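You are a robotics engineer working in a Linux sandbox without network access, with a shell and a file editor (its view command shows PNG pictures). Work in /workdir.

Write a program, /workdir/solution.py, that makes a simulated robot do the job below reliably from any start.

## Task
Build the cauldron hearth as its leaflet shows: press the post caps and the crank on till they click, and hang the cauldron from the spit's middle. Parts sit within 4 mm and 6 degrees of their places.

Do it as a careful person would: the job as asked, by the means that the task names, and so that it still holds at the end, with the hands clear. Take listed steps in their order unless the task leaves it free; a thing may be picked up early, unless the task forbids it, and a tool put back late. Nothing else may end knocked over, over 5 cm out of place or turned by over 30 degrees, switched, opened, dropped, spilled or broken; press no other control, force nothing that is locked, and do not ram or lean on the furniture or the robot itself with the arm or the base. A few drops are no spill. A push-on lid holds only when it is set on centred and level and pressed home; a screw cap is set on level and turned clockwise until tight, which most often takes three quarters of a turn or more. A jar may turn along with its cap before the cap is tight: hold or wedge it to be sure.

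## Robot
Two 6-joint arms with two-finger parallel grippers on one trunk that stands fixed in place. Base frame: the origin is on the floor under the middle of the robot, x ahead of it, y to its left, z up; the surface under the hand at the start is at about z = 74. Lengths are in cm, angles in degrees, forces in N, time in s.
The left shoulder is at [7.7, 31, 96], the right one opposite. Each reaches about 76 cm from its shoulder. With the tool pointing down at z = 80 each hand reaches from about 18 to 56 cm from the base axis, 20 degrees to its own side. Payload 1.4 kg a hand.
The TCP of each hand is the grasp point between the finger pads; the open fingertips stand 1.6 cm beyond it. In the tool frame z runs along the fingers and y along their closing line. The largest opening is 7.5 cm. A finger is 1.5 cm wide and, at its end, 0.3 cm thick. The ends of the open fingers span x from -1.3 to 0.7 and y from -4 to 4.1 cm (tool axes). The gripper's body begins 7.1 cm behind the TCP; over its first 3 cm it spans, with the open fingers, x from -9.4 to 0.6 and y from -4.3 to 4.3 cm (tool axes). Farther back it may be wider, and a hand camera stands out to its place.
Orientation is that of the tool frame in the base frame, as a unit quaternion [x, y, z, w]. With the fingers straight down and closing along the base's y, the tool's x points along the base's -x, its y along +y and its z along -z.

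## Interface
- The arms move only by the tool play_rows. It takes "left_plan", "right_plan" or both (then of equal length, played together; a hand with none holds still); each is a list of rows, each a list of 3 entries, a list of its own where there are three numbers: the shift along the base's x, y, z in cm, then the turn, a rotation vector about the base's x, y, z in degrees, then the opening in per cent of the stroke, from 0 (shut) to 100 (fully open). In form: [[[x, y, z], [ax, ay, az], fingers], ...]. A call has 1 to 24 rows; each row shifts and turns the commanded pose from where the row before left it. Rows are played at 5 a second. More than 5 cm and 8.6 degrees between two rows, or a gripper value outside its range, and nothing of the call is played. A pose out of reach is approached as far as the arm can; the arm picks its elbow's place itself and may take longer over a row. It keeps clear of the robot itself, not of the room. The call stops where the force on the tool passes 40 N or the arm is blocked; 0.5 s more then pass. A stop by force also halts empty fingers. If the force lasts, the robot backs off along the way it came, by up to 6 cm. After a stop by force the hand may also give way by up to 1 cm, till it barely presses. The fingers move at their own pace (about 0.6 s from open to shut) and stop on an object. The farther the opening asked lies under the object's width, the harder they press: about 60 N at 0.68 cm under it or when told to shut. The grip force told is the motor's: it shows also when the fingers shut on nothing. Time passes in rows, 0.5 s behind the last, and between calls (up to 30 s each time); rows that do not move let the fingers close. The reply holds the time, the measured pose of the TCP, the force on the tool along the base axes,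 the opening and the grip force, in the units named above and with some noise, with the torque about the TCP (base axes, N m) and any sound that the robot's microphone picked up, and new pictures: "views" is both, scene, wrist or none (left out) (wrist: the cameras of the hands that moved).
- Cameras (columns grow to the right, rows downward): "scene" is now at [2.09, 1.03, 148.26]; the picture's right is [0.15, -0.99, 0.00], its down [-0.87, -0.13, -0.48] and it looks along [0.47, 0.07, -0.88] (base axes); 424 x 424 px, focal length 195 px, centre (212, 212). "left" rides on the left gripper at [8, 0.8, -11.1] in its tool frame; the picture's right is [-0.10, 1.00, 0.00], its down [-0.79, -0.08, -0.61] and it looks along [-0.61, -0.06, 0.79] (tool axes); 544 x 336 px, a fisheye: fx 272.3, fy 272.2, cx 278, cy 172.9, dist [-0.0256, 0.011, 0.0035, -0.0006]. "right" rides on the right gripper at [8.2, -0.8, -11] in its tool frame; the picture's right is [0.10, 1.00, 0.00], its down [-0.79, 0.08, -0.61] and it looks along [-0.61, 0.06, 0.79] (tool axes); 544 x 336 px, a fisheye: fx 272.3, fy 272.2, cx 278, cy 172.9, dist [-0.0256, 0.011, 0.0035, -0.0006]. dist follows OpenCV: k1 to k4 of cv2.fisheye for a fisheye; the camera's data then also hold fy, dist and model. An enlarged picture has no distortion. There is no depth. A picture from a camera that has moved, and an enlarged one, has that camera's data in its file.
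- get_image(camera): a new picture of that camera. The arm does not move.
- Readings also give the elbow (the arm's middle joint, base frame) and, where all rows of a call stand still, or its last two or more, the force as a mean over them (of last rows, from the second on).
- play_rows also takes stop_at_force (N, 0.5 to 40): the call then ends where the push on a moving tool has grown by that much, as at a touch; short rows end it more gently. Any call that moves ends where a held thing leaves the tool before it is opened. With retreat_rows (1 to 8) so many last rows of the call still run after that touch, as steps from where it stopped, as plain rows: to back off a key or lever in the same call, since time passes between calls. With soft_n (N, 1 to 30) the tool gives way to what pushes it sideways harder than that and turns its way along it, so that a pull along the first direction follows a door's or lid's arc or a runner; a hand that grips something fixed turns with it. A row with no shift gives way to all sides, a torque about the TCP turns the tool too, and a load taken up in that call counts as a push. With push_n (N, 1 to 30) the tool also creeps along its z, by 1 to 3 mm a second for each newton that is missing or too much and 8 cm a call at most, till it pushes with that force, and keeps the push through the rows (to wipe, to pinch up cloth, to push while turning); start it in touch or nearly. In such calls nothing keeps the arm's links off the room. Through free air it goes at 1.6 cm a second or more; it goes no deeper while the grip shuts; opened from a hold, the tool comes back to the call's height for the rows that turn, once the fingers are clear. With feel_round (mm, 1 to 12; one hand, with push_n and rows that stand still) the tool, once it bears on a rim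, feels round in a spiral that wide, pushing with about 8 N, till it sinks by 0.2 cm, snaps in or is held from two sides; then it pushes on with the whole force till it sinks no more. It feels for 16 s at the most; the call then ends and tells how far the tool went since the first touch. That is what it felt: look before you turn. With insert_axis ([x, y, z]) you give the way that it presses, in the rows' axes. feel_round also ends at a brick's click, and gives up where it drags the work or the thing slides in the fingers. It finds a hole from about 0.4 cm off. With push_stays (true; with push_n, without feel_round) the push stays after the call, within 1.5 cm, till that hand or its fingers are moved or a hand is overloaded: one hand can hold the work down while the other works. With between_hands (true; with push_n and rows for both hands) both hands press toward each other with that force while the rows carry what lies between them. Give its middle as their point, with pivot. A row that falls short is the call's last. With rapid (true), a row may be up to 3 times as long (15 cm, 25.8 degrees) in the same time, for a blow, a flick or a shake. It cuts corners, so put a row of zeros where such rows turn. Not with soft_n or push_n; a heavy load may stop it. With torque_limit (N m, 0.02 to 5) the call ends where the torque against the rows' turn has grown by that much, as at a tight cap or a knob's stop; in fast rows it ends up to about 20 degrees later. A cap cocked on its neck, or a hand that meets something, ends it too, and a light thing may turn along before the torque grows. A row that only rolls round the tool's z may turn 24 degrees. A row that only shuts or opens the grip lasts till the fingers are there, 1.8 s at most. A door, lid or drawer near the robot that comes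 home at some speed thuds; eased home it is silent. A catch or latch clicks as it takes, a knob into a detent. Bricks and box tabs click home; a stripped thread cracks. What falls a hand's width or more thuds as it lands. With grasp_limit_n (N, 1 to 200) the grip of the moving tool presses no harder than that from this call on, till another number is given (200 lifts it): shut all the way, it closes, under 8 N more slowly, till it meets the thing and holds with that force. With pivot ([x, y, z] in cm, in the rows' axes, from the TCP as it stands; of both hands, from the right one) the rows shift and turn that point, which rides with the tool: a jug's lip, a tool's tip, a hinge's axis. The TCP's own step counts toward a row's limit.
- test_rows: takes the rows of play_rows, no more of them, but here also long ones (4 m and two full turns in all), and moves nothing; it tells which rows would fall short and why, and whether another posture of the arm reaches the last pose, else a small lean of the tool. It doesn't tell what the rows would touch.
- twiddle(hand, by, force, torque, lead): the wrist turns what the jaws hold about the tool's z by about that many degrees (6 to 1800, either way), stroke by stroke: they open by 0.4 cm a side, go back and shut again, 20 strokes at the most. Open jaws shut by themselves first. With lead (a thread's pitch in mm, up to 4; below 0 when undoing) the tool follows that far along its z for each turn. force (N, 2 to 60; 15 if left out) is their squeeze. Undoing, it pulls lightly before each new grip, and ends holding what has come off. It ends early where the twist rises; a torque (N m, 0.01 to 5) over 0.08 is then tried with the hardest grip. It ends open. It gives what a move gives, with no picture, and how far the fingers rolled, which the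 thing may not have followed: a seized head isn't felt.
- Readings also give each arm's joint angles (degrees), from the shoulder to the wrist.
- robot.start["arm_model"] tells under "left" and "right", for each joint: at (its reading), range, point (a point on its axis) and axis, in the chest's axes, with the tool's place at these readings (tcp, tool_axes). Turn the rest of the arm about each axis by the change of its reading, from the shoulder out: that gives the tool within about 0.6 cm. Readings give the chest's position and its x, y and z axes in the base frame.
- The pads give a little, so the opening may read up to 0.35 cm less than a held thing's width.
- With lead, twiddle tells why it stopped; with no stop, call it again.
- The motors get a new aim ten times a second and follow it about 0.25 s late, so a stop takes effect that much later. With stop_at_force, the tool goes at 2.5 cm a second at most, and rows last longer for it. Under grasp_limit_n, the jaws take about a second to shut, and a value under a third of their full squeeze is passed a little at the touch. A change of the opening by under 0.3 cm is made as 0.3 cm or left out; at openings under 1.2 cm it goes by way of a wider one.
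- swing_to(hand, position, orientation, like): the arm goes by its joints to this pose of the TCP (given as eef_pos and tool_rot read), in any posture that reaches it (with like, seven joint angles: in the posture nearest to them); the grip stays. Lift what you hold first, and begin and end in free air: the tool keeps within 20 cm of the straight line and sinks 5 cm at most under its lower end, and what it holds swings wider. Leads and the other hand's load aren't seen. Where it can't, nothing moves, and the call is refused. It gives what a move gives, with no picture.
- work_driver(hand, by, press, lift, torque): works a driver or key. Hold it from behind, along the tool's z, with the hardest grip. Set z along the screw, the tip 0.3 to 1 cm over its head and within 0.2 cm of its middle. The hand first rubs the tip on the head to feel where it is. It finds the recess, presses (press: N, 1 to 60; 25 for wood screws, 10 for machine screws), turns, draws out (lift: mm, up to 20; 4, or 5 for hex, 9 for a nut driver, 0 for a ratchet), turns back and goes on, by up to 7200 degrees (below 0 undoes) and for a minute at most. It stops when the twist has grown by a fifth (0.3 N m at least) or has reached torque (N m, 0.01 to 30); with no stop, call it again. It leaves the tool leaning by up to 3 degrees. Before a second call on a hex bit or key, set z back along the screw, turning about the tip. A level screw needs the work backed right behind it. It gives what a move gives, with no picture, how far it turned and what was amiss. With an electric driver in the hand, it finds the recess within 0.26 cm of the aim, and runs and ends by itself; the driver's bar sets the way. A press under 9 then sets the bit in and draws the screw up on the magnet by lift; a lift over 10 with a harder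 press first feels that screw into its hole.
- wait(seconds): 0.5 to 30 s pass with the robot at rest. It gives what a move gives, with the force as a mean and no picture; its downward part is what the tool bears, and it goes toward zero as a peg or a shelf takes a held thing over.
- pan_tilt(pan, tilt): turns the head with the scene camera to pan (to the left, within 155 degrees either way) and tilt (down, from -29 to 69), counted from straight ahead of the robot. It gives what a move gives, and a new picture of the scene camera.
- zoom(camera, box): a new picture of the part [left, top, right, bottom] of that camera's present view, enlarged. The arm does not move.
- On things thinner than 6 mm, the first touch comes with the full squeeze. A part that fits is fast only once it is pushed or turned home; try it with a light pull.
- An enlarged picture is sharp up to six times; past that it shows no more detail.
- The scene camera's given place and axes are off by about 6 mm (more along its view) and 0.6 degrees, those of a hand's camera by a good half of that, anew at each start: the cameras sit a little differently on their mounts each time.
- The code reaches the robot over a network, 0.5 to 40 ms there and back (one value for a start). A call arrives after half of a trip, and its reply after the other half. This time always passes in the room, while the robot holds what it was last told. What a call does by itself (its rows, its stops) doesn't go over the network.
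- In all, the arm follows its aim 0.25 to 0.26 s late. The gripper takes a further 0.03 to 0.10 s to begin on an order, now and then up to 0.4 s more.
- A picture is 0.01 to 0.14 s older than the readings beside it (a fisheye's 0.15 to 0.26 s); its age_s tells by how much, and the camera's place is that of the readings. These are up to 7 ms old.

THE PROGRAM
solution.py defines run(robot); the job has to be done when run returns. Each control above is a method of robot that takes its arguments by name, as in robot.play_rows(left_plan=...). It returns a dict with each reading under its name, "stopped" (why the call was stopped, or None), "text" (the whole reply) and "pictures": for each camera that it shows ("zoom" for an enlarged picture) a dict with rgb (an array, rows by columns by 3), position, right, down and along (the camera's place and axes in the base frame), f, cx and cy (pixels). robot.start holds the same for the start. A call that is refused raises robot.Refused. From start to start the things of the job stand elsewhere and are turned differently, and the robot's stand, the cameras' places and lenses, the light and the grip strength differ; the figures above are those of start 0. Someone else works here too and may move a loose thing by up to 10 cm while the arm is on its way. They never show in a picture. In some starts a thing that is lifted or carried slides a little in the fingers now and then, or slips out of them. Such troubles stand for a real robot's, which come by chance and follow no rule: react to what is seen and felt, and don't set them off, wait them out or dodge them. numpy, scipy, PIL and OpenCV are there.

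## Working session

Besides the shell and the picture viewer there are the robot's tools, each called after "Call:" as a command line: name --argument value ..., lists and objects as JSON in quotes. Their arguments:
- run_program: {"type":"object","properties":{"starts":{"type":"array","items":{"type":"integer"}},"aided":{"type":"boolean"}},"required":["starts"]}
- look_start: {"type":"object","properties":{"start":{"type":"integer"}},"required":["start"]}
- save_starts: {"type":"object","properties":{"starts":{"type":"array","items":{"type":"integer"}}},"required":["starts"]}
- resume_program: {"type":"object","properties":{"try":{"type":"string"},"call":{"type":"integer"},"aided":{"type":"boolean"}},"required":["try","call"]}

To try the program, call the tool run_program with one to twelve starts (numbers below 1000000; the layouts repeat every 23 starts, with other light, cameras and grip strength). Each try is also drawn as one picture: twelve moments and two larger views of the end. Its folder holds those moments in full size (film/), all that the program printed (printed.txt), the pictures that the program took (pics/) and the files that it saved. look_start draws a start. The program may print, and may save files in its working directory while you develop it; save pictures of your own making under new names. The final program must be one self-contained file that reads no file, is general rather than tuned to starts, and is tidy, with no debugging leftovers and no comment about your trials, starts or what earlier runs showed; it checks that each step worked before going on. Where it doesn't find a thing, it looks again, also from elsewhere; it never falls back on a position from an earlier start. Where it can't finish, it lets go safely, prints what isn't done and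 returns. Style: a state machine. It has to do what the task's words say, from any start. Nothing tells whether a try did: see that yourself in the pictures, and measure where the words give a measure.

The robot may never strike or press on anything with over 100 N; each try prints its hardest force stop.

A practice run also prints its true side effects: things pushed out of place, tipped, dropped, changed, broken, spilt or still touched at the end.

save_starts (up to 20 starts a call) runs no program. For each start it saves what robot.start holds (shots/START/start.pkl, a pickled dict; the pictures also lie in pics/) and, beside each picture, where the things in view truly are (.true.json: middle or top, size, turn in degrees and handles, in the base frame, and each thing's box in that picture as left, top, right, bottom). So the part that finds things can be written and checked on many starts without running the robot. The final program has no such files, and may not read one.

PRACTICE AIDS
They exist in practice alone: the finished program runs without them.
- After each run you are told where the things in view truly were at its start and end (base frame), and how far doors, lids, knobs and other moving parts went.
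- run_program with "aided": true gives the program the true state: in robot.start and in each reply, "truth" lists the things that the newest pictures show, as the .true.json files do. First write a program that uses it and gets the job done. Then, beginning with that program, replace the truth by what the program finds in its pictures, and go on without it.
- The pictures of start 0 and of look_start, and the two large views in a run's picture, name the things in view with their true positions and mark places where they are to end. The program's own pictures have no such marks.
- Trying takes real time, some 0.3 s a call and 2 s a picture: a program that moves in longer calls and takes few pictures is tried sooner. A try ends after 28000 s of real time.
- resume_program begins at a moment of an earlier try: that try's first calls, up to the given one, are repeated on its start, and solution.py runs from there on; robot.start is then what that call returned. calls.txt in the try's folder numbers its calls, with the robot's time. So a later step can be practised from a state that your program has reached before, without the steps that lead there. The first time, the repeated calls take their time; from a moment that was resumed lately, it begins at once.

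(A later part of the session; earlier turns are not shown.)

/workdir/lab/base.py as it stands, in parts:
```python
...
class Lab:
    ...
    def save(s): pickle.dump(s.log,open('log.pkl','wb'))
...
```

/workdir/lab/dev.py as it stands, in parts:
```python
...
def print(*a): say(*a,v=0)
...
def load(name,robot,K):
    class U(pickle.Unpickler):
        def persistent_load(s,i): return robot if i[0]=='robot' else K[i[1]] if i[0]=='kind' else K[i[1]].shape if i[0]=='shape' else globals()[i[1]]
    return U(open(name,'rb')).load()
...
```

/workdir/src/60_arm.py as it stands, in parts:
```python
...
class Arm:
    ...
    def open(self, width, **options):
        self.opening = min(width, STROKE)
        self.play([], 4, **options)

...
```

Call:
run_program --starts '[266,218,219,223,224,227,228,229,230,231,232,233]'

```text
start 266: the program ran to its end; ended at 1523 s after 888 calls; force stops 0; side effects: none; picture: runs/066_start266/film.png
truly, at the start (base frame, cm): flame light middle [41.6, 29.0, 76.8], turned 129.0 degrees; fire ring middle [49.3, 54.2, 74.7], turned -13.0 degrees; forked post middle [61.1, 42.0, 83.0], turned -90.0 degrees; forked post middle [61.1, 36.2, 83.0], turned 0.0 degrees; spit bar middle [49.8, -18.0, 76.5], turned -90.0 degrees; big spit gear middle [60.3, -11.9, 77.4], turned 180.0 degrees; little spit gear middle [60.3, -6.4, 76.6], turned 180.0 degrees; hook cauldron middle [55.4, 31.3, 79.9], turned -13.0 degrees; fire log middle [39.5, 21.5, 75.6], turned 177.0 degrees; fire log middle [39.5, 12.0, 75.6], turned 177.0 degrees; fire log middle [39.5, 2.5, 75.6], turned 177.0 degrees; little pumpkin middle [42.9, -13.7, 77.2], turned -171.0 degrees; little toadstool middle [34.6, 8.7, 76.5], turned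 151.0 degrees; post cap middle [34.1, 42.4, 75.6], turned 89.0 degrees; post cap middle [64.8, 38.6, 76.0], turned -178.0 degrees; spit crank middle [52.2, -9.0, 75.7], turned 0.0 degrees
truly, at the end (base frame, cm): flame light middle [56.0, 12.0, 78.4], turned 118.0 degrees; fire ring middle [56.1, 12.0, 77.8], turned -75.0 degrees; forked post middle [56.1, 19.5, 83.6], turned -90.0 degrees; forked post middle [56.1, 4.5, 83.6], turned -90.0 degrees; spit bar middle [56.1, 11.7, 90.1], turned 0.0 degrees; big spit gear middle [56.2, 3.0, 90.0], turned -180.0 degrees; little spit gear middle [56.2, 2.2, 90.0], turned 180.0 degrees; hook cauldron middle [56.1, 12.1, 85.9], turned -90.0 degrees; fire log middle [49.6, 18.5, 77.8], turned 114.0 degrees; fire log middle [48.1, 18.5, 77.8], turned 0.0 degrees; fire log middle [48.9, 18.5, 78.9], turned 178.0 degrees; little pumpkin middle [48.9, 3.0, 77.8], turned -127.0 degrees; little toadstool middle [48.5, 9.1, 78.0], turned 164.0 degrees; post cap middle [56.1, 4.5, 91.9], turned 90.0 degrees; post cap middle [56.1, 19.5, 91.9], turned -90.0 degrees; spit crank middle [56.2, -0.3, 88.7], turned 1.0 degrees
the hearth is built

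start 218: the program ran to its end; ended at 1485 s after 875 calls; force stops 0; side effects: none; picture: runs/066_start218/film.png
truly, at the start (base frame, cm): flame light middle [33.3, 22.0, 76.8], turned -86.0 degrees; fire ring middle [52.9, 36.2, 74.7], turned -129.0 degrees; forked post middle [56.1, 27.0, 83.0], turned -90.0 degrees; forked post middle [56.1, 21.2, 83.0], turned 0.0 degrees; spit bar middle [44.8, -33.0, 76.5], turned -90.0 degrees; big spit gear middle [55.3, -26.9, 77.4], turned 180.0 degrees; little spit gear middle [55.3, -21.4, 76.6], turned 180.0 degrees; hook cauldron middle [55.3, 15.0, 79.9], turned -70.0 degrees; fire log middle [34.5, 6.5, 75.6], turned 177.0 degrees; fire log middle [34.5, -3.0, 75.6], turned 177.0 degrees; fire log middle [34.5, -12.5, 75.6], turned 177.0 degrees; little pumpkin middle [40.3, -20.9, 77.2], turned 127.0 degrees; little toadstool middle [27.8, -30.4, 75.0], turned 158.0 degrees; post cap middle [61.8, 28.7, 75.6], turned -105.0 degrees; post cap middle [38.4, 14.6, 76.0], turned 7.0 degrees; spit crank middle [47.2, -24.0, 75.7], turned 0.0 degrees
truly, at the end (base frame, cm): flame light middle [51.0, -3.0, 78.4], turned -41.0 degrees; fire ring middle [51.0, -3.0, 77.8], turned -150.0 degrees; forked post middle [51.1, -10.5, 83.6], turned -90.0 degrees; forked post middle [51.1, 4.5, 83.6], turned -90.0 degrees; spit bar middle [51.1, -3.4, 90.1], turned 164.0 degrees; big spit gear middle [51.1, -12.1, 90.0], turned 180.0 degrees; little spit gear middle [51.1, -12.9, 90.0], turned 180.0 degrees; hook cauldron middle [51.1, -3.0, 85.9], turned -90.0 degrees; fire log middle [44.6, 3.5, 77.8], turned 114.0 degrees; fire log middle [43.1, 3.5, 77.8], turned 0.0 degrees; fire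 log middle [43.9, 3.5, 78.9], turned 178.0 degrees; little pumpkin middle [43.9, -12.0, 77.8], turned 143.0 degrees; little toadstool middle [43.5, -6.0, 78.0], turned 30.0 degrees; post cap middle [51.1, -10.5, 91.9], turned -88.0 degrees; post cap middle [51.1, 4.5, 91.9], turned 89.0 degrees; spit crank middle [51.2, -15.4, 88.7], turned 0.0 degrees
setback: the fingers missed the toadstool
the hearth is built

start 219: the program ran to its end; ended at 1343 s after 788 calls; force stops 0; side effects: none; picture: runs/066_start219/film.png
truly, at the start (base frame, cm): flame light middle [38.1, 24.1, 76.8], turned 6.0 degrees; fire ring middle [36.9, 44.5, 74.7], turned 144.0 degrees; forked post middle [51.1, 32.0, 83.0], turned -90.0 degrees; forked post middle [51.1, 26.2, 83.0], turned 0.0 degrees; spit bar middle [39.8, -28.0, 76.5], turned -90.0 degrees; big spit gear middle [50.3, -21.9, 77.4], turned 180.0 degrees; little spit gear middle [50.3, -16.4, 76.6], turned 180.0 degrees; hook cauldron middle [50.3, 20.0, 79.9], turned -70.0 degrees; fire log middle [29.5, 11.5, 75.6], turned 177.0 degrees; fire log middle [29.5, 2.0, 75.6], turned 177.0 degrees; fire log middle [29.5, -7.5, 75.6], turned 177.0 degrees; little pumpkin middle [32.7, -15.5, 77.2], turned -94.0 degrees; little toadstool middle [34.4, -21.6, 77.4], turned -176.0 degrees; post cap middle [57.8, 37.0, 75.1], turned 82.0 degrees; post cap middle [56.2, 12.3, 75.7], turned -133.0 degrees; spit crank middle [42.2, -19.0, 75.7], turned 0.0 degrees
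truly, at the end (base frame, cm): flame light middle [46.0, 2.0, 78.4], turned 2.0 degrees; fire ring middle [46.1, 2.0, 77.8], turned 149.0 degrees; forked post middle [46.1, -5.5, 83.6], turned -90.0 degrees; forked post middle [46.1, 9.6, 83.6], turned -90.0 degrees; spit bar middle [46.1, 1.7, 90.1], turned 0.0 degrees; big spit gear middle [46.1, -7.0, 90.0], turned 180.0 degrees; little spit gear middle [46.1, -7.8, 90.0], turned 180.0 degrees; hook cauldron middle [46.1, 2.4, 85.9], turned -89.0 degrees; fire log middle [39.6, 8.5, 77.8], turned 175.0 degrees; fire log middle [38.1, 8.4, 77.8], turned 0.0 degrees; fire log middle [38.9, 8.4, 78.9], turned 1.0 degrees; little pumpkin middle [38.9, -7.0, 77.8], turned -83.0 degrees; little toadstool middle [38.5, -1.0, 78.0], turned 144.0 degrees; post cap middle [46.1, 9.6, 91.9], turned 89.0 degrees; post cap middle [46.1, -5.5, 91.9], turned -90.0 degrees; spit crank middle [46.1, -10.4, 88.7], turned 162.0 degrees
the hearth is built

start 223: the program ran to its end; ended at 1642 s after 932 calls; force stops 0; side effects: none; picture: runs/066_start223/film.png
truly, at the start (base frame, cm): flame light middle [38.3, 15.6, 76.8], turned 180.0 degrees; fire ring middle [46.2, 36.6, 74.7], turned 179.0 degrees; forked post middle [56.1, 27.0, 83.0], turned -90.0 degrees; forked post middle [56.1, 21.2, 83.0], turned 0.0 degrees; spit bar middle [44.8, -33.0, 76.5], turned -90.0 degrees; big spit gear middle [55.3, -26.9, 77.4], turned 180.0 degrees; little spit gear middle [55.3, -21.4, 76.6], turned 180.0 degrees; hook cauldron middle [41.6, 21.5, 79.9], turned 92.0 degrees; fire log middle [34.5, 6.5, 75.6], turned 177.0 degrees; fire log middle [34.5, -3.0, 75.6], turned 177.0 degrees; fire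 log middle [34.5, -12.5, 75.6], turned 177.0 degrees; little pumpkin middle [41.3, -22.4, 77.2], turned 66.0 degrees; little toadstool middle [38.1, -28.5, 77.4], turned -10.0 degrees; post cap middle [32.7, 34.5, 75.1], turned -2.0 degrees; post cap middle [58.9, -3.2, 76.0], turned -25.0 degrees; spit crank middle [47.2, -24.0, 75.7], turned 0.0 degrees
truly, at the end (base frame, cm): flame light middle [51.0, -2.9, 78.4], turned 158.0 degrees; fire ring middle [51.1, -3.0, 77.8], turned -150.0 degrees; forked post middle [51.1, -10.5, 83.6], turned -90.0 degrees; forked post middle [51.0, 4.5, 83.6], turned -90.0 degrees; spit bar middle [51.0, -3.3, 90.1], turned 0.0 degrees; big spit gear middle [51.0, -12.0, 90.0], turned -180.0 degrees; little spit gear middle [51.0, -12.9, 90.0], turned -180.0 degrees; hook cauldron middle [51.0, -2.8, 85.9], turned -89.0 degrees; fire log middle [44.6, 3.6, 77.8], turned 0.0 degrees; fire log middle [43.1, 3.7, 77.8], turned 0.0 degrees; fire log middle [43.8, 3.5, 78.9], turned 180.0 degrees; little pumpkin middle [43.8, -12.0, 77.8], turned -23.0 degrees; little toadstool middle [43.5, -5.9, 78.0], turned 60.0 degrees; post cap middle [51.1, -10.5, 91.9], turned -90.0 degrees; post cap middle [51.0, 4.5, 91.9], turned 91.0 degrees; spit crank middle [51.0, -15.3, 88.7], turned 3.0 degrees
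setback: the log has gone past its opening
setback: the log has gone past its opening
setback: the log has gone past its opening
setback: the log doesn't sit right
the hearth is built

start 224: the program ran to its end; ended at 1389 s after 820 calls; force stops 0; side effects: none; picture: runs/066_start224/film.png
truly, at the start (base frame, cm): flame light middle [54.6, 2.7, 76.8], turned -29.0 degrees; fire ring middle [43.4, 27.4, 75.2], turned 138.0 degrees; forked post middle [51.1, 22.0, 83.0], turned -90.0 degrees; forked post middle [51.1, 16.2, 83.0], turned 0.0 degrees; spit bar middle [39.8, -38.0, 76.5], turned -90.0 degrees; big spit gear middle [50.3, -31.9, 77.4], turned 180.0 degrees; little spit gear middle [50.3, -26.4, 76.6], turned 180.0 degrees; hook cauldron middle [50.3, 10.0, 79.9], turned -70.0 degrees; fire log middle [29.5, 1.5, 75.6], turned 178.0 degrees; fire log middle [29.5, -8.0, 75.6], turned 178.0 degrees; fire log middle [29.5, -17.5, 75.6], turned 178.0 degrees; little pumpkin middle [24.7, -20.9, 76.3], turned -64.0 degrees; little toadstool middle [35.0, -26.6, 77.4], turned -22.0 degrees; post cap middle [54.0, 29.6, 75.1], turned 70.0 degrees; post cap middle [24.5, 3.6, 75.8], turned -131.0 degrees; spit crank middle [42.2, -29.0, 75.7], turned 0.0 degrees
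truly, at the end (base frame, cm): flame light middle [46.1, -8.0, 78.4], turned -51.0 degrees; fire ring middle [46.0, -8.1, 77.8], turned 180.0 degrees; forked post middle [46.1, -15.5, 83.6], turned -90.0 degrees; forked post middle [46.1, -0.4, 83.6], turned -90.0 degrees; spit bar middle [46.1, -8.4, 90.1], turned 0.0 degrees; big spit gear middle [46.1, -17.1, 90.0], turned 180.0 degrees; little spit gear middle [46.1, -17.9, 90.0], turned -180.0 degrees; hook cauldron middle [46.1, -7.7, 85.9], turned -90.0 degrees; fire log middle [38.2, -1.6, 77.8], turned 0.0 degrees; fire log middle [39.6, -1.3, 77.8], turned 0.0 degrees; fire log middle [38.9, -1.4, 78.9], turned 127.0 degrees; little pumpkin middle [38.9, -17.0, 77.8], turned -157.0 degrees; little toadstool middle [38.5, -11.0, 78.0], turned -46.0 degrees; post cap middle [46.1, -0.3, 91.9], turned 89.0 degrees; post cap middle [46.1, -15.5, 91.9], turned 90.0 degrees; spit crank middle [46.2, -20.4, 88.7], turned 1.0 degrees
the hearth is built

start 227: the program ran to its end; ended at 1549 s after 896 calls; force stops 0; side effects: none; picture: runs/066_start227/film.png
truly, at the start (base frame, cm): flame light middle [36.2, 25.2, 76.8], turned -10.0 degrees; fire ring middle [39.6, 33.0, 75.6], turned -80.0 degrees; forked post middle [56.1, 32.0, 83.0], turned -90.0 degrees; forked post middle [56.1, 26.2, 83.0], turned 0.0 degrees; spit bar middle [44.8, -28.0, 76.5], turned -90.0 degrees; big spit gear middle [55.3, -21.9, 77.4], turned -180.0 degrees; little spit gear middle [55.3, -16.4, 76.6], turned 180.0 degrees; hook cauldron middle [59.2, 19.1, 79.9], turned -66.0 degrees; fire log middle [34.5, 11.5, 75.6], turned 179.0 degrees; fire log middle [34.5, 2.0, 75.6], turned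 179.0 degrees; fire log middle [34.5, -7.5, 75.6], turned 179.0 degrees; little pumpkin middle [59.5, 1.9, 77.2], turned -165.0 degrees; little toadstool middle [38.2, -15.6, 77.4], turned 169.0 degrees; post cap middle [31.6, 38.3, 74.8], turned -61.0 degrees; post cap middle [35.6, 19.6, 76.0], turned 113.0 degrees; spit crank middle [47.2, -19.0, 75.7], turned 0.0 degrees
truly, at the end (base frame, cm): flame light middle [51.0, 2.0, 78.4], turned 18.0 degrees; fire ring middle [51.0, 2.0, 77.8], turned -31.0 degrees; forked post middle [51.1, -5.5, 83.6], turned -90.0 degrees; forked post middle [51.1, 9.5, 83.6], turned -90.0 degrees; spit bar middle [51.2, 1.7, 90.1], turned 173.0 degrees; big spit gear middle [51.2, -7.0, 90.0], turned -180.0 degrees; little spit gear middle [51.2, -7.8, 90.0], turned -180.0 degrees; hook cauldron middle [51.2, 2.1, 85.9], turned -90.0 degrees; fire log middle [44.6, 8.5, 77.8], turned 26.0 degrees; fire log middle [43.1, 8.4, 77.8], turned 159.0 degrees; fire log middle [43.9, 8.5, 78.9], turned 0.0 degrees; little pumpkin middle [43.9, -7.0, 77.8], turned -172.0 degrees; little toadstool middle [43.5, -1.0, 78.0], turned 178.0 degrees; post cap middle [51.1, -5.5, 91.9], turned -89.0 degrees; post cap middle [51.1, 9.5, 91.9], turned 90.0 degrees; spit crank middle [51.2, -10.3, 88.7], turned 172.0 degrees
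setback: stopped in row 10 (left hand): the held thing left the tool; the commanded pose is now the measured one
setback: the cauldron isn't where it was
the hearth is built

start 228: the program ran to its end; ended at 1354 s after 797 calls; force stops 0; side effects: none; picture: runs/066_start228/film.png
truly, at the start (base frame, cm): flame light middle [36.8, 21.5, 76.8], turned -175.0 degrees; fire ring middle [37.1, 36.5, 74.7], turned -124.0 degrees; forked post middle [46.1, 27.0, 83.0], turned -90.0 degrees; forked post middle [46.1, 21.2, 83.0], turned 0.0 degrees; spit bar middle [34.8, -33.0, 76.5], turned -90.0 degrees; big spit gear middle [45.3, -26.9, 77.4], turned 180.0 degrees; little spit gear middle [45.3, -21.4, 76.6], turned 180.0 degrees; hook cauldron middle [36.1, 13.5, 79.9], turned -179.0 degrees; fire log middle [24.5, 6.5, 75.6], turned 177.0 degrees; fire log middle [24.5, -3.0, 75.6], turned 176.0 degrees; fire log middle [24.5, -12.5, 75.6], turned 176.0 degrees; little pumpkin middle [29.8, -26.9, 77.2], turned 44.0 degrees; little toadstool middle [51.2, -33.5, 76.5], turned 131.0 degrees; post cap middle [21.4, 37.7, 75.1], turned -47.0 degrees; post cap middle [22.7, 14.5, 76.0], turned -117.0 degrees; spit crank middle [37.2, -24.0, 75.7], turned 0.0 degrees
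truly, at the end (base frame, cm): flame light middle [41.1, -3.0, 78.4], turned 154.0 degrees; fire ring middle [41.1, -3.1, 77.8], turned -105.0 degrees; forked post middle [41.1, -10.5, 83.6], turned -91.0 degrees; forked post middle [41.1, 4.5, 83.6], turned -90.0 degrees; spit bar middle [41.1, -3.4, 90.1], turned 0.0 degrees; big spit gear middle [41.1, -12.1, 90.0], turned 180.0 degrees; little spit gear middle [41.1, -12.9, 90.0], turned 180.0 degrees; hook cauldron middle [41.1, -2.9, 85.9], turned -91.0 degrees; fire log middle [34.6, 3.4, 77.8], turned 52.0 degrees; fire log middle [33.1, 3.5, 77.8], turned 0.0 degrees; fire log middle [33.9, 3.4, 78.9], turned 0.0 degrees; little pumpkin middle [33.9, -12.0, 77.8], turned 9.0 degrees; little toadstool middle [33.5, -6.0, 78.0], turned -165.0 degrees; post cap middle [41.1, -10.5, 91.9], turned -92.0 degrees; post cap middle [41.1, 4.5, 91.9], turned -90.0 degrees; spit crank middle [41.0, -15.4, 88.7], turned 179.0 degrees
the hearth is built

start 229: the program ran to its end; ended at 1348 s after 781 calls; force stops 0; side effects: none; picture: runs/066_start229/film.png
truly, at the start (base frame, cm): flame light middle [42.3, 18.0, 76.8], turned -146.0 degrees; fire ring middle [53.2, 42.6, 74.7], turned 91.0 degrees; forked post middle [51.1, 32.0, 83.0], turned -90.0 degrees; forked post middle [51.1, 26.2, 83.0], turned 0.0 degrees; spit bar middle [39.8, -28.0, 76.5], turned -90.0 degrees; big spit gear middle [50.3, -21.9, 77.4], turned 180.0 degrees; little spit gear middle [50.3, -16.4, 76.6], turned 180.0 degrees; hook cauldron middle [39.1, 27.1, 79.9], turned 122.0 degrees; fire log middle [29.5, 11.5, 75.6], turned 178.0 degrees; fire log middle [29.5, 2.0, 75.6], turned 178.0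 degrees; fire log middle [29.5, -7.5, 75.6], turned 178.0 degrees; little pumpkin middle [24.6, -16.9, 76.3], turned 44.0 degrees; little toadstool middle [54.8, -5.3, 77.4], turned 103.0 degrees; post cap middle [59.2, 30.4, 75.1], turned -4.0 degrees; post cap middle [34.7, 20.3, 76.0], turned -95.0 degrees; spit crank middle [42.2, -19.0, 75.7], turned 0.0 degrees
truly, at the end (base frame, cm): flame light middle [46.0, 2.0, 78.4], turned -156.0 degrees; fire ring middle [46.1, 2.0, 77.8], turned 45.0 degrees; forked post middle [46.1, -5.5, 83.6], turned -90.0 degrees; forked post middle [46.0, 9.5, 83.6], turned -90.0 degrees; spit bar middle [46.1, 1.7, 90.1], turned 0.0 degrees; big spit gear middle [46.0, -7.0, 90.0], turned 180.0 degrees; little spit gear middle [46.0, -7.8, 90.0], turned 180.0 degrees; hook cauldron middle [46.1, 2.0, 85.9], turned -90.0 degrees; fire log middle [39.6, 8.5, 77.8], turned 32.0 degrees; fire log middle [38.2, 8.5, 77.8], turned 5.0 degrees; fire log middle [38.9, 8.5, 78.9], turned 85.0 degrees; little pumpkin middle [38.8, -7.0, 77.8], turned -38.0 degrees; little toadstool middle [38.5, -1.0, 78.0], turned 119.0 degrees; post cap middle [46.1, -5.5, 91.9], turned -91.0 degrees; post cap middle [46.0, 9.5, 91.9], turned -91.0 degrees; spit crank middle [46.0, -10.3, 88.7], turned 168.0 degrees
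the hearth is built

start 230: the program ran to its end; ended at 1358 s after 786 calls; force stops 0; side effects: none; picture: runs/066_start230/film.png
truly, at the start (base frame, cm): flame light middle [38.9, 18.5, 76.8], turned 100.0 degrees; fire ring middle [55.4, 43.7, 74.7], turned 94.0 degrees; forked post middle [56.1, 32.0, 83.0], turned -90.0 degrees; forked post middle [56.1, 26.2, 83.0], turned 0.0 degrees; spit bar middle [44.8, -28.0, 76.5], turned -90.0 degrees; big spit gear middle [55.3, -21.9, 77.4], turned 180.0 degrees; little spit gear middle [55.3, -16.4, 76.6], turned 180.0 degrees; hook cauldron middle [49.8, 20.9, 79.9], turned -131.0 degrees; fire log middle [34.5, 11.5, 75.6], turned 177.0 degrees; fire log middle [34.5, 2.0, 75.6], turned 177.0 degrees; fire log middle [34.5, -7.5, 75.6], turned 177.0 degrees; little pumpkin middle [34.0, -21.5, 77.2], turned -6.0 degrees; little toadstool middle [61.9, -28.7, 75.4], turned -86.0 degrees; post cap middle [32.5, 34.4, 76.0], turned -19.0 degrees; post cap middle [61.1, 27.2, 75.8], turned 142.0 degrees; spit crank middle [47.2, -19.0, 75.7], turned 0.0 degrees
truly, at the end (base frame, cm): flame light middle [51.1, 2.0, 78.4], turned 109.0 degrees; fire ring middle [51.2, 2.0, 77.8], turned 45.0 degrees; forked post middle [51.1, -5.4, 83.6], turned -90.0 degrees; forked post middle [51.0, 9.5, 83.6], turned -90.0 degrees; spit bar middle [51.1, 1.7, 90.1], turned 0.0 degrees; big spit gear middle [51.0, -7.0, 90.0], turned 180.0 degrees; little spit gear middle [51.0, -7.8, 90.0], turned 180.0 degrees; hook cauldron middle [51.1, 2.1, 85.9], turned -90.0 degrees; fire log middle [44.6, 8.5, 77.8], turned 163.0 degrees; fire log middle [43.1, 8.5, 77.8], turned 0.0 degrees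; fire log middle [43.9, 8.5, 78.9], turned 1.0 degrees; little pumpkin middle [43.9, -7.0, 77.8], turned 53.0 degrees; little toadstool middle [43.5, -1.0, 78.0], turned 87.0 degrees; post cap middle [51.1, -5.5, 91.9], turned -90.0 degrees; post cap middle [51.0, 9.5, 91.9], turned 91.0 degrees; spit crank middle [51.1, -10.3, 88.7], turned 4.0 degrees
setback: the fingers missed the toadstool
the hearth is built

start 231: the program ran to its end; ended at 1649 s after 976 calls; force stops 0; side effects: none; picture: runs/066_start231/film.png
truly, at the start (base frame, cm): flame light middle [61.5, 23.1, 76.4], turned 106.0 degrees; fire ring middle [41.3, 40.8, 74.7], turned -39.0 degrees; forked post middle [56.1, 27.0, 83.0], turned -90.0 degrees; forked post middle [56.1, 21.2, 83.0], turned 0.0 degrees; spit bar middle [44.8, -33.0, 76.5], turned -90.0 degrees; big spit gear middle [55.3, -26.9, 77.4], turned 180.0 degrees; little spit gear middle [55.3, -21.4, 76.6], turned 180.0 degrees; hook cauldron middle [42.5, 23.7, 79.9], turned 179.0 degrees; fire log middle [34.5, 6.5, 75.6], turned 179.0 degrees; fire log middle [34.5, -3.0, 75.6], turned 179.0 degrees; fire log middle [34.5, -12.5, 75.6], turned 179.0 degrees; little pumpkin middle [31.6, 14.0, 77.2], turned 121.0 degrees; little toadstool middle [40.7, -19.2, 77.4], turned -74.0 degrees; post cap middle [38.0, 30.9, 75.7], turned 130.0 degrees; post cap middle [29.2, 20.1, 75.6], turned -93.0 degrees; spit crank middle [47.2, -24.0, 75.7], turned 0.0 degrees
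truly, at the end (base frame, cm): flame light middle [51.1, -2.9, 78.4], turned 124.0 degrees; fire ring middle [51.1, -2.9, 77.8], turned -16.0 degrees; forked post middle [51.1, -10.5, 83.6], turned -90.0 degrees; forked post middle [51.1, 4.5, 83.6], turned -90.0 degrees; spit bar middle [51.2, -3.3, 90.1], turned 0.0 degrees; big spit gear middle [51.2, -12.0, 90.0], turned -180.0 degrees; little spit gear middle [51.2, -12.8, 90.0], turned -180.0 degrees; hook cauldron middle [51.2, -2.9, 85.9], turned -90.0 degrees; fire log middle [44.7, 3.6, 77.8], turned 116.0 degrees; fire log middle [43.2, 3.5, 77.8], turned 0.0 degrees; fire log middle [43.9, 3.6, 78.9], turned 178.0 degrees; little pumpkin middle [43.9, -12.0, 77.8], turned 36.0 degrees; little toadstool middle [43.5, -6.0, 78.0], turned -60.0 degrees; post cap middle [51.1, 4.5, 91.9], turned 90.0 degrees; post cap middle [51.1, -10.5, 91.9], turned 90.0 degrees; spit crank middle [51.2, -15.4, 88.7], turned 2.0 degrees
the hearth is built

start 232: the program ran to its end; ended at 1370 s after 800 calls; force stops 0; side effects: none; picture: runs/066_start232/film.png
truly, at the start (base frame, cm): flame light middle [33.4, 23.5, 76.8], turned 179.0 degrees; fire ring middle [63.9, 41.0, 74.7], turned 42.0 degrees; forked post middle [56.1, 37.0, 83.0], turned -90.0 degrees; forked post middle [56.1, 31.2, 83.0], turned 0.0 degrees; spit bar middle [44.8, -23.0, 76.5], turned -90.0 degrees; big spit gear middle [55.3, -16.9, 77.4], turned 180.0 degrees; little spit gear middle [55.3, -11.4, 76.6], turned 180.0 degrees; hook cauldron middle [40.3, 26.7, 79.9], turned 78.0 degrees; fire log middle [34.5, 16.5, 75.6], turned 176.0 degrees; fire log middle [34.5, 7.0, 75.6], turned 176.0 degrees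; fire log middle [34.5, -2.5, 75.6], turned 176.0 degrees; little pumpkin middle [32.8, -10.6, 77.2], turned -132.0 degrees; little toadstool middle [40.8, -17.8, 77.4], turned 93.0 degrees; post cap middle [42.0, 35.8, 76.0], turned 6.0 degrees; post cap middle [27.2, 29.5, 74.8], turned 171.0 degrees; spit crank middle [47.2, -14.0, 75.7], turned 0.0 degrees
truly, at the end (base frame, cm): flame light middle [51.1, 7.0, 78.4], turned -142.0 degrees; fire ring middle [51.1, 6.9, 77.8], turned 60.0 degrees; forked post middle [51.1, -0.5, 83.6], turned -90.0 degrees; forked post middle [51.1, 14.5, 83.6], turned -90.0 degrees; spit bar middle [51.2, 6.7, 90.1], turned 0.0 degrees; big spit gear middle [51.2, -2.0, 90.0], turned -180.0 degrees; little spit gear middle [51.2, -2.8, 90.0], turned -179.0 degrees; hook cauldron middle [51.1, 7.0, 85.9], turned -91.0 degrees; fire log middle [44.6, 13.5, 77.8], turned 48.0 degrees; fire log middle [43.2, 13.6, 77.8], turned -1.0 degrees; fire log middle [43.9, 13.5, 78.9], turned 89.0 degrees; little pumpkin middle [43.9, -2.0, 77.8], turned -128.0 degrees; little toadstool middle [43.5, 4.0, 78.0], turned 121.0 degrees; post cap middle [51.1, 14.5, 91.9], turned 91.0 degrees; post cap middle [51.1, -0.5, 91.9], turned -90.0 degrees; spit crank middle [51.2, -5.3, 88.7], turned 174.0 degrees
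setback: the log isn't where it was
the hearth is built

start 233: the program ran to its end; ended at 1291 s after 757 calls; force stops 0; side effects: none; picture: runs/066_start233/film.png
truly, at the start (base frame, cm): flame light middle [54.4, 20.9, 76.8], turned -25.0 degrees; fire ring middle [29.8, 44.9, 75.6], turned 95.0 degrees; forked post middle [51.1, 42.0, 83.0], turned -90.0 degrees; forked post middle [51.1, 36.2, 83.0], turned 0.0 degrees; spit bar middle [39.8, -18.0, 76.5], turned -90.0 degrees; big spit gear middle [50.3, -11.9, 77.4], turned 180.0 degrees; little spit gear middle [50.3, -6.4, 76.6], turned 180.0 degrees; hook cauldron middle [29.7, 29.2, 79.9], turned -87.0 degrees; fire log middle [29.5, 21.5, 75.6], turned 178.0 degrees; fire log middle [29.5, 12.0, 75.6], turned 178.0 degrees; fire log middle [29.5, 2.5, 75.6], turned 178.0 degrees; little pumpkin middle [30.4, -9.9, 77.2], turned -91.0 degrees; little toadstool middle [39.1, -14.2, 77.4], turned 7.0 degrees; post cap middle [54.5, 49.5, 75.1], turned 95.0 degrees; post cap middle [54.7, 37.6, 76.0], turned 114.0 degrees; spit crank middle [42.2, -9.0, 75.7], turned 0.0 degrees
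truly, at the end (base frame, cm): flame light middle [46.1, 12.0, 78.4], turned -34.0 degrees; fire ring middle [46.1, 12.0, 77.8], turned 75.0 degrees; forked post middle [46.1, 4.5, 83.6], turned -90.0 degrees; forked post middle [46.1, 19.5, 83.6], turned -90.0 degrees; spit bar middle [46.1, 11.5, 90.1], turned 0.0 degrees; big spit gear middle [46.2, 2.8, 90.0], turned -180.0 degrees; little spit gear middle [46.1, 2.0, 90.0], turned -180.0 degrees; hook cauldron middle [46.1, 11.9, 85.9], turned -90.0 degrees; fire log middle [39.6, 18.5, 77.8], turned 176.0 degrees; fire log middle [38.1, 18.5, 77.8], turned 0.0 degrees; fire log middle [38.9, 18.4, 78.9], turned 106.0 degrees; little pumpkin middle [38.9, 3.0, 77.8], turned -126.0 degrees; little toadstool middle [38.5, 9.0, 78.0], turned 30.0 degrees; post cap middle [46.1, 4.5, 91.9], turned 91.0 degrees; post cap middle [46.1, 19.5, 91.9], turned 89.0 degrees; spit crank middle [46.2, -0.5, 88.7], turned 178.0 degrees
the hearth is built
```

```bash
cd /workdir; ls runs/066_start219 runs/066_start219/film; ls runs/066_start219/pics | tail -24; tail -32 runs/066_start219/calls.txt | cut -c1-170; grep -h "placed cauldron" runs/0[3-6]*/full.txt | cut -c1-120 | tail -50
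```

```text
runs/066_start219:
calls.txt
film
film.png
pics
printed.txt
solution.py

runs/066_start219/film:
00_0s.png
01_45s.png
02_94s.png
03_149s.png
04_222s.png
05_319s.png
06_442s.png
07_614s.png
08_846s.png
09_993s.png
10_1162s.png
11_1343s.png
814_zoom.json
814_zoom.png
816_zoom.json
816_zoom.png
818_zoom.json
818_zoom.png
820_zoom.json
820_zoom.png
823_zoom.json
823_zoom.png
825_zoom.json
825_zoom.png
827_zoom.json
827_zoom.png
829_zoom.json
829_zoom.png
833_zoom.json
833_zoom.png
835_zoom.json
835_zoom.png
837_zoom.json
837_zoom.png
841_zoom.json
841_zoom.png
757 1274.2 s play_rows
758 1274.2 s zoom
759 1277.1 s play_rows
760 1277.1 s zoom
761 1280.2 s play_rows
762 1280.3 s zoom
763 1283.3 s play_rows
764 1283.3 s zoom
765 1286.3 s play_rows
766 1286.3 s zoom
767 1291.3 s play_rows
768 1291.3 s zoom
769 1294.4 s play_rows
770 1294.4 s zoom
771 1297.5 s play_rows
772 1297.5 s zoom
773 1300.6 s play_rows
774 1300.7 s zoom
775 1305.3 s play_rows
776 1308.8 s play_rows
777 1312.4 s play_rows
778 1312.4 s zoom
779 1317.1 s play_rows
780 1317.1 s zoom
781 1323.3 s play_rows
782 1323.3 s zoom
783 1328.7 s play_rows
784 1332.1 s play_rows
785 1335.4 s play_rows
786 1335.5 s zoom
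787 1339.3 s play_rows
788 1342.6 s play_rows
845 placed cauldron miss [-0.04 0.12 0.99] true off [-0. 0.1 -0.] 1411s
956 placed cauldron miss [-0.03 0.05 0.64] true off [-0.1 0.1 0.] 1443s
729 placed cauldron miss [0.05 0.04 0.24] true off [-0.1 -0. 0.] 1141s
743 placed cauldron miss [-0.02 0.04 0.62] true off [-0. 0.1 -0.] 1107s
730 placed cauldron miss [0.03 0.07 0.2] true off [-0.1 -0. -0.] 1077s
787 placed cauldron miss [0.03 0.05 0.15] true off [-0.1 0.1 0.] 994s
795 placed cauldron miss [0.03 0.06 0.13] true off [-0.1 0. 0.] 1050s
724 placed cauldron miss [0.04 0.08 0.34] true off [-0.1 0. 0.] 900s
785 placed cauldron miss [0.01 0.1 0.32] true off [-0. 0.2 -0.] 1184s
852 placed cauldron miss [0.01 0.07 0.66] true off [0. -0. -0.] 1418s
751 placed cauldron miss [0. 0.03 0.29] true off [-0. -0.1 -0.] 1166s
1307 placed cauldron miss [-0.04 0.05 0.35] true off [-0. -0.1 -0.] 2231s
938 placed cauldron miss [-0.03 0.05 0.74] true off [-0.1 0.1 0.] 1452s
745 placed cauldron miss [-0.03 0.07 0.38] true off [0. 0.2 -0.] 1105s
789 placed cauldron miss [-0.03 0.05 0.37] true off [0. 0.1 -0.] 1202s
739 placed cauldron miss [0.01 0.09 0.11] true off [-0. -0.1 -0.] 1147s
721 placed cauldron miss [-0.01 0.09 0.15] true off [-0.1 -0.1 -0.] 1092s
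760 placed cauldron miss [-0.02 0.03 0.49] true off [0.1 0.2 -0.] 1169s
722 placed cauldron miss [0.01 0.07 0.52] true off [-0.1 -0.1 -0.] 1087s
746 placed cauldron miss [-0.03 0.07 0.37] true off [-0. 0.1 -0.] 1101s
872 placed cauldron miss [0.04 0.04 0.4] true off [-0.1 0. 0.] 1264s
821 placed cauldron miss [0.02 0.09 1.07] true off [-0. -0. -0.] 1190s
734 placed cauldron miss [0.02 0.08 0.15] true off [-0.1 -0.1 -0.] 1144s
881 placed cauldron miss [-0.04 0.08 0.43] true off [0. -0.2 -0.] 1376s
815 placed cauldron miss [-0.03 0.04 0.56] true off [-0. 0.1 -0.] 1264s
755 placed cauldron miss [0.03 0.07 0.36] true off [-0. 0.1 0.] 1179s
816 placed cauldron miss [-0.03 0.04 0.72] true off [0.1 0. -0.] 1270s
811 placed cauldron miss [0.02 0.09 0.3] true off [-0.1 0.1 -0.] 1291s
742 placed cauldron miss [0.03 0.09 0.23] true off [-0.1 0. 0.] 1182s
764 placed cauldron miss [0.02 0.05 0.19] true off [0. -0.1 -0.] 1186s
705 placed cauldron miss [0.03 0.14 0.47] true off [-0.1 -0.2 0.] 1140s
907 placed cauldron miss [-0.01 0.04 0.35] true off [0.1 -0. -0.] 1071s
947 placed cauldron miss [-0.03 0.09 0.58] true off [-0.1 0.1 -0.] 1060s
763 placed cauldron miss [0.03 0.06 0.72] true off [0. -0.1 -0.] 828s
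871 placed cauldron miss [-0.01 0.08 0.6] true off [-0.1 0.2 -0.] 1001s
742 placed cauldron miss [-0.03 0.12 0.38] true off [0.1 -0. -0.] 858s
766 placed cauldron miss [0.02 0.05 0.38] true off [0. 0.1 0.] 903s
710 placed cauldron miss [0.03 0.04 0.68] true off [0. 0. 0.] 877s
1090 placed cauldron miss [0.03 0.18 0.31] true off [0. 0.2 -0.] 1332s
1247 placed cauldron miss [0.02 0. 0.18] true off [0. 0.1 -0.] 1542s
826 placed cauldron miss [0.03 0.08 0.29] true off [-0.1 0.1 -0.] 1017s
841 placed cauldron miss [-0.03 0.03 0.51] true off [0. 0. -0.] 991s
819 placed cauldron miss [0.04 0.06 0.56] true off [0. -0.1 0.] 986s
792 placed cauldron miss [-0.04 0.12 0.61] true off [-0. -0.1 -0.] 905s
745 placed cauldron miss [-0.03 0.07 0.52] true off [0. 0. -0.] 806s
1254 placed cauldron miss [0.04 0.18 0.54] true off [-0.1 0.1 -0.] 1798s
1085 placed cauldron miss [-0.02 0.11 0.72] true off [-0. 0.1 -0.] 1271s
1207 placed cauldron miss [-0.03 0.04 0.91] true off [0. 0.1 -0.] 1528s
1082 placed cauldron miss [0.04 0.11 0.44] true off [-0. 0.1 0.] 1203s
921 placed cauldron miss [-0.01 0.07 0.65] true off 1105s
```

View /workdir/runs/066_start219/film.png

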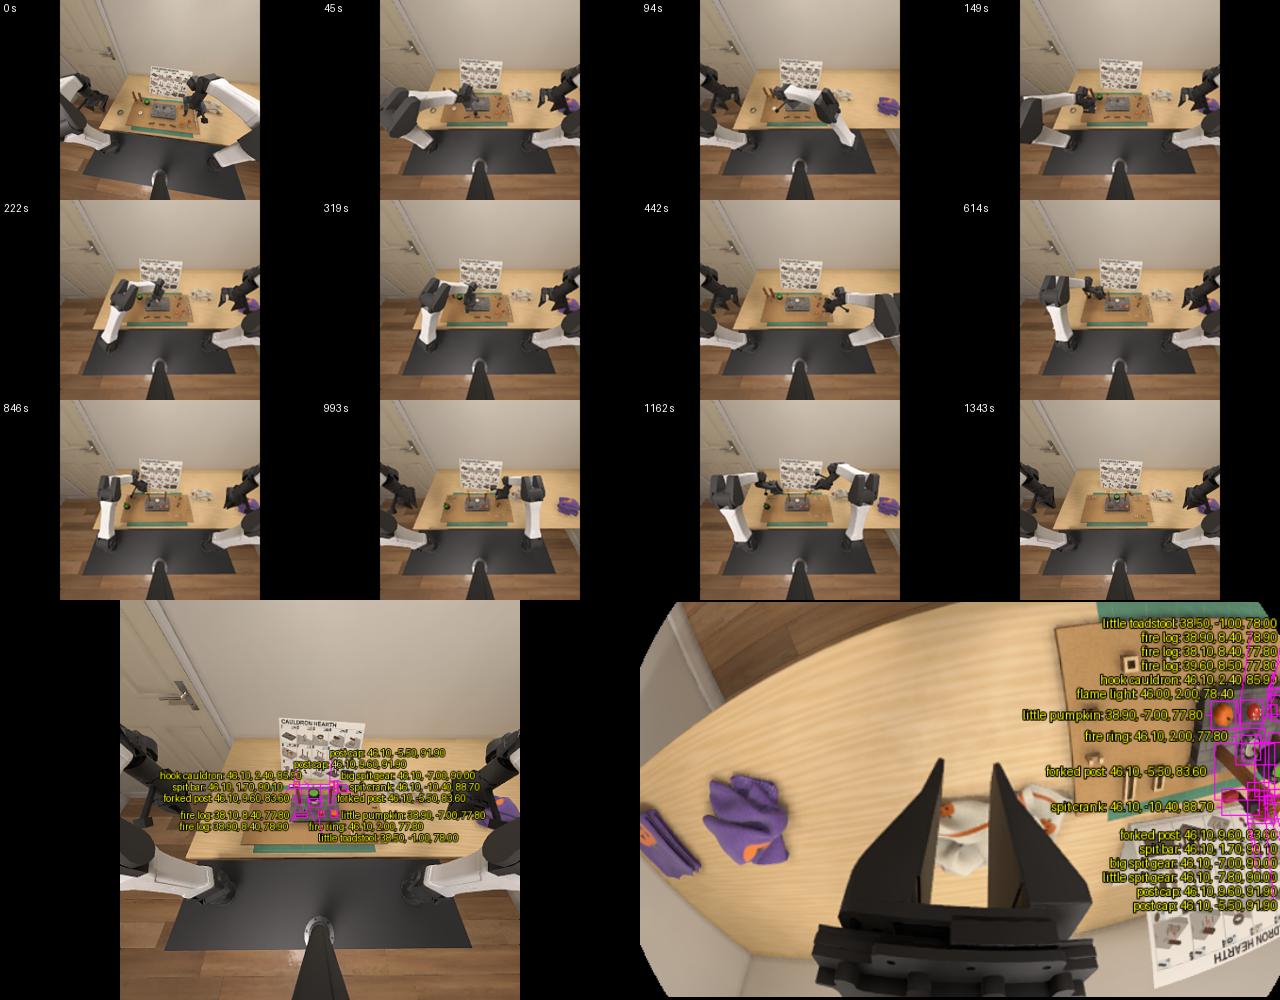

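```bash
cd /workdir && sed -n 715,758p runs/066_start219/calls.txt | awk '{printf "%s %s %s; ", $1,$2,$4}'; echo; python3 - <<'E'
import glob,json,numpy as np
from PIL import Image,ImageDraw
fs=sorted(glob.glob('runs/066_start219/pics/*_zoom.png'))[-26:]
ims=[]
for f in fs:
    j=json.load(open(f[:-4]+'.json'))
    print(f.split('/')[-1],np.round(j['position'],1),np.round(j['along'],2))
    im=Image.open(f).convert('RGB').resize((300,300));ImageDraw.Draw(im).text((4,4),f.split('/')[-1],fill=(255,255,0));ims.append(im)
sel=ims[6:14]+ims[-2:]
o=Image.new('RGB',(1500,600))
for i,im in enumerate(sel):o.paste(im,(300*(i%5),300*(i//5)))
o.save('/tmp/o.png')
E
grep -n "def cauldron" -A32 src/30_kit.py | head -60; grep -n "cauldron\|\"spit\"" src/30_kit.py
```

```text
715 1208.6 zoom; 716 1214.3 play_rows; 717 1217.0 play_rows; 718 1217.1 zoom; 719 1222.0 play_rows; 720 1222.1 zoom; 721 1226.0 play_rows; 722 1230.2 play_rows; 723 1230.2 zoom; 724 1232.0 play_rows; 725 1232.1 zoom; 726 1233.5 play_rows; 727 1234.8 play_rows; 728 1236.6 play_rows; 729 1238.3 play_rows; 730 1239.4 play_rows; 731 1241.9 play_rows; 732 1241.9 zoom; 733 1247.6 play_rows; 734 1251.2 play_rows; 735 1251.2 zoom; 736 1251.2 zoom; 737 1254.3 play_rows; 738 1254.3 zoom; 739 1254.4 zoom; 740 1256.7 play_rows; 741 1256.7 zoom; 742 1256.7 zoom; 743 1259.0 play_rows; 744 1259.0 zoom; 745 1259.0 zoom; 746 1260.8 play_rows; 747 1260.8 zoom; 748 1260.8 zoom; 749 1262.4 play_rows; 750 1262.4 zoom; 751 1262.5 zoom; 752 1264.0 play_rows; 753 1265.3 play_rows; 754 1266.8 play_rows; 755 1269.0 play_rows; 756 1269.0 zoom; 757 1274.2 play_rows; 758 1274.2 zoom; 
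789_zoom.png [37.3  3.5 99.9] [ 0.96 -0.05 -0.27]
790_zoom.png [37.3  3.5 99.9] [ 0.96 -0.05 -0.27]
792_zoom.png [37.4  3.5 96.7] [ 0.96 -0.05 -0.26]
793_zoom.png [37.4  3.5 96.7] [ 0.96 -0.05 -0.26]
795_zoom.png [35.3  3.5 96.6] [ 0.96 -0.05 -0.26]
796_zoom.png [35.3  3.5 96.6] [ 0.96 -0.05 -0.26]
798_zoom.png [34.   3.4 96.5] [ 0.96 -0.05 -0.27]
799_zoom.png [34.   3.4 96.5] [ 0.96 -0.05 -0.27]
801_zoom.png [33.3  3.5 96.3] [ 0.96 -0.05 -0.27]
802_zoom.png [33.3  3.5 96.3] [ 0.96 -0.05 -0.27]
804_zoom.png [33.1  3.6 95.8] [ 0.96 -0.06 -0.26]
805_zoom.png [33.1  3.6 95.8] [ 0.96 -0.06 -0.26]
810_zoom.png [31.4  3.3 98.2] [ 0.97 -0.05 -0.25]
812_zoom.png [ 34.8  20.  100. ] [ 0.43 -0.69 -0.58]
814_zoom.png [38.9  8.8 99.6] [ 0.17 -0.8  -0.57]
816_zoom.png [37.  21.1 95.3] [ 0.27 -0.87 -0.41]
818_zoom.png [37.  18.9 97. ] [ 0.16 -0.81 -0.57]
820_zoom.png [37.2 19.5 93.5] [-0.04 -0.78 -0.63]
823_zoom.png [36.2  6.8 93.8] [-0.13 -0.47 -0.87]
825_zoom.png [39.4  3.6 92.2] [-0.28 -0.61 -0.74]
827_zoom.png [ 43.   18.5 105.7] [-0.05 -0.67 -0.74]
829_zoom.png [ 46.4   4.9 105.9] [-0.28 -0.62 -0.73]
833_zoom.png [ 31.7 -12.3 105.1] [ 0.88  0.14 -0.46]
835_zoom.png [ 28.6  -9.5 101.1] [ 0.91  0.3  -0.3 ]
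837_zoom.png [ 36.1 -12.7 103.3] [ 0.76 -0.06 -0.64]
841_zoom.png [ 42.3  13.4 102.5] [-0.06 -0.66 -0.75]
115:def cauldron_shape():
116-    """The bail spans y, the hook opens toward x."""
117-    belly = [(1.77, 0), (2.3, 0.5), (2.73, 1.27), (2.82, 2.1), (2.65, 3.01), (2.19, 3.93)]
118-    rim = [(2.05, 3.93), (2.19, 3.93), (2.49, 4.26), (2.49, 4.49), (2.05, 4.49)]
119-    half = [(2.6, 4.19), (2.26, 5.49), (1.31, 6.45), (0, 6.8)]
120-    hook = [(0, 6.8), (-0.71, 7.88), (-0.73, 9.06), (-0.55, 9.57), (-0.11, 9.82), (0.38, 9.72), (0.65, 9.35), (0.88, 8.71)]
121-    lines = [[(0, side * y, z) for y, z in half] for side in (1, -1)] + [[(x, 0, z) for x, z in hook]]
122-    wires = [rod(a, b, 0.2, "black", 8) for line in lines for a, b in zip(line, line[1:])]
123-    return Shape([lathe(belly, "black"), lathe([(2.05, 3.93), (2.05, 4.16)], "brew")] + band(rim, "black") + wires,
124-                 mark(circle(2.02, 4.17)))
125-
126-
127-def spins(step, axis=EZ):
128-    return [turn(axis, a) for a in np.arange(0, 360, step)]
129-
130-
131-class Kind:
132-    """One sort of part.
133-
134-    keys are the colours to look for; twins are the turns that leave it looking the same; rests are the
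135-    directions that point up when it lies still; pinches are (point, closing line, width, drawback);
136-    phases are the turns about z that only its finer features tell apart, and flip is a half turn of that sort."""
137-
138-    def __init__(self, name, shape, keys, twins, rests, pinches, phases=(), flip=None):
139-        self.name, self.shape, self.keys, self.phases, self.flip = name, shape, keys.split(), phases, flip
140-        self.twins = np.array(twins)
141-        self.round = len(twins) > 2
142-        self.rests = unit(rests)
143-        self.ups = np.concatenate([self.rests @ R.T for R in self.twins])
144-        self.stands = self.rests[0, 2] > 0.9 and self.twins[:, 2, 2].min() > 0
145-        self.skin = Skin(shape)
146-        self.height = np.ptp(shape.points @ self.rests.T, axis=0).max()
147-        self.pinches = pinches
115:def cauldron_shape():
216:        Kind("spit", spit_shape(), "steel", whirl, [(1, 0, -0.01)],
226:        Kind("cauldron", cauldron_shape(), "brew black", alone,
```

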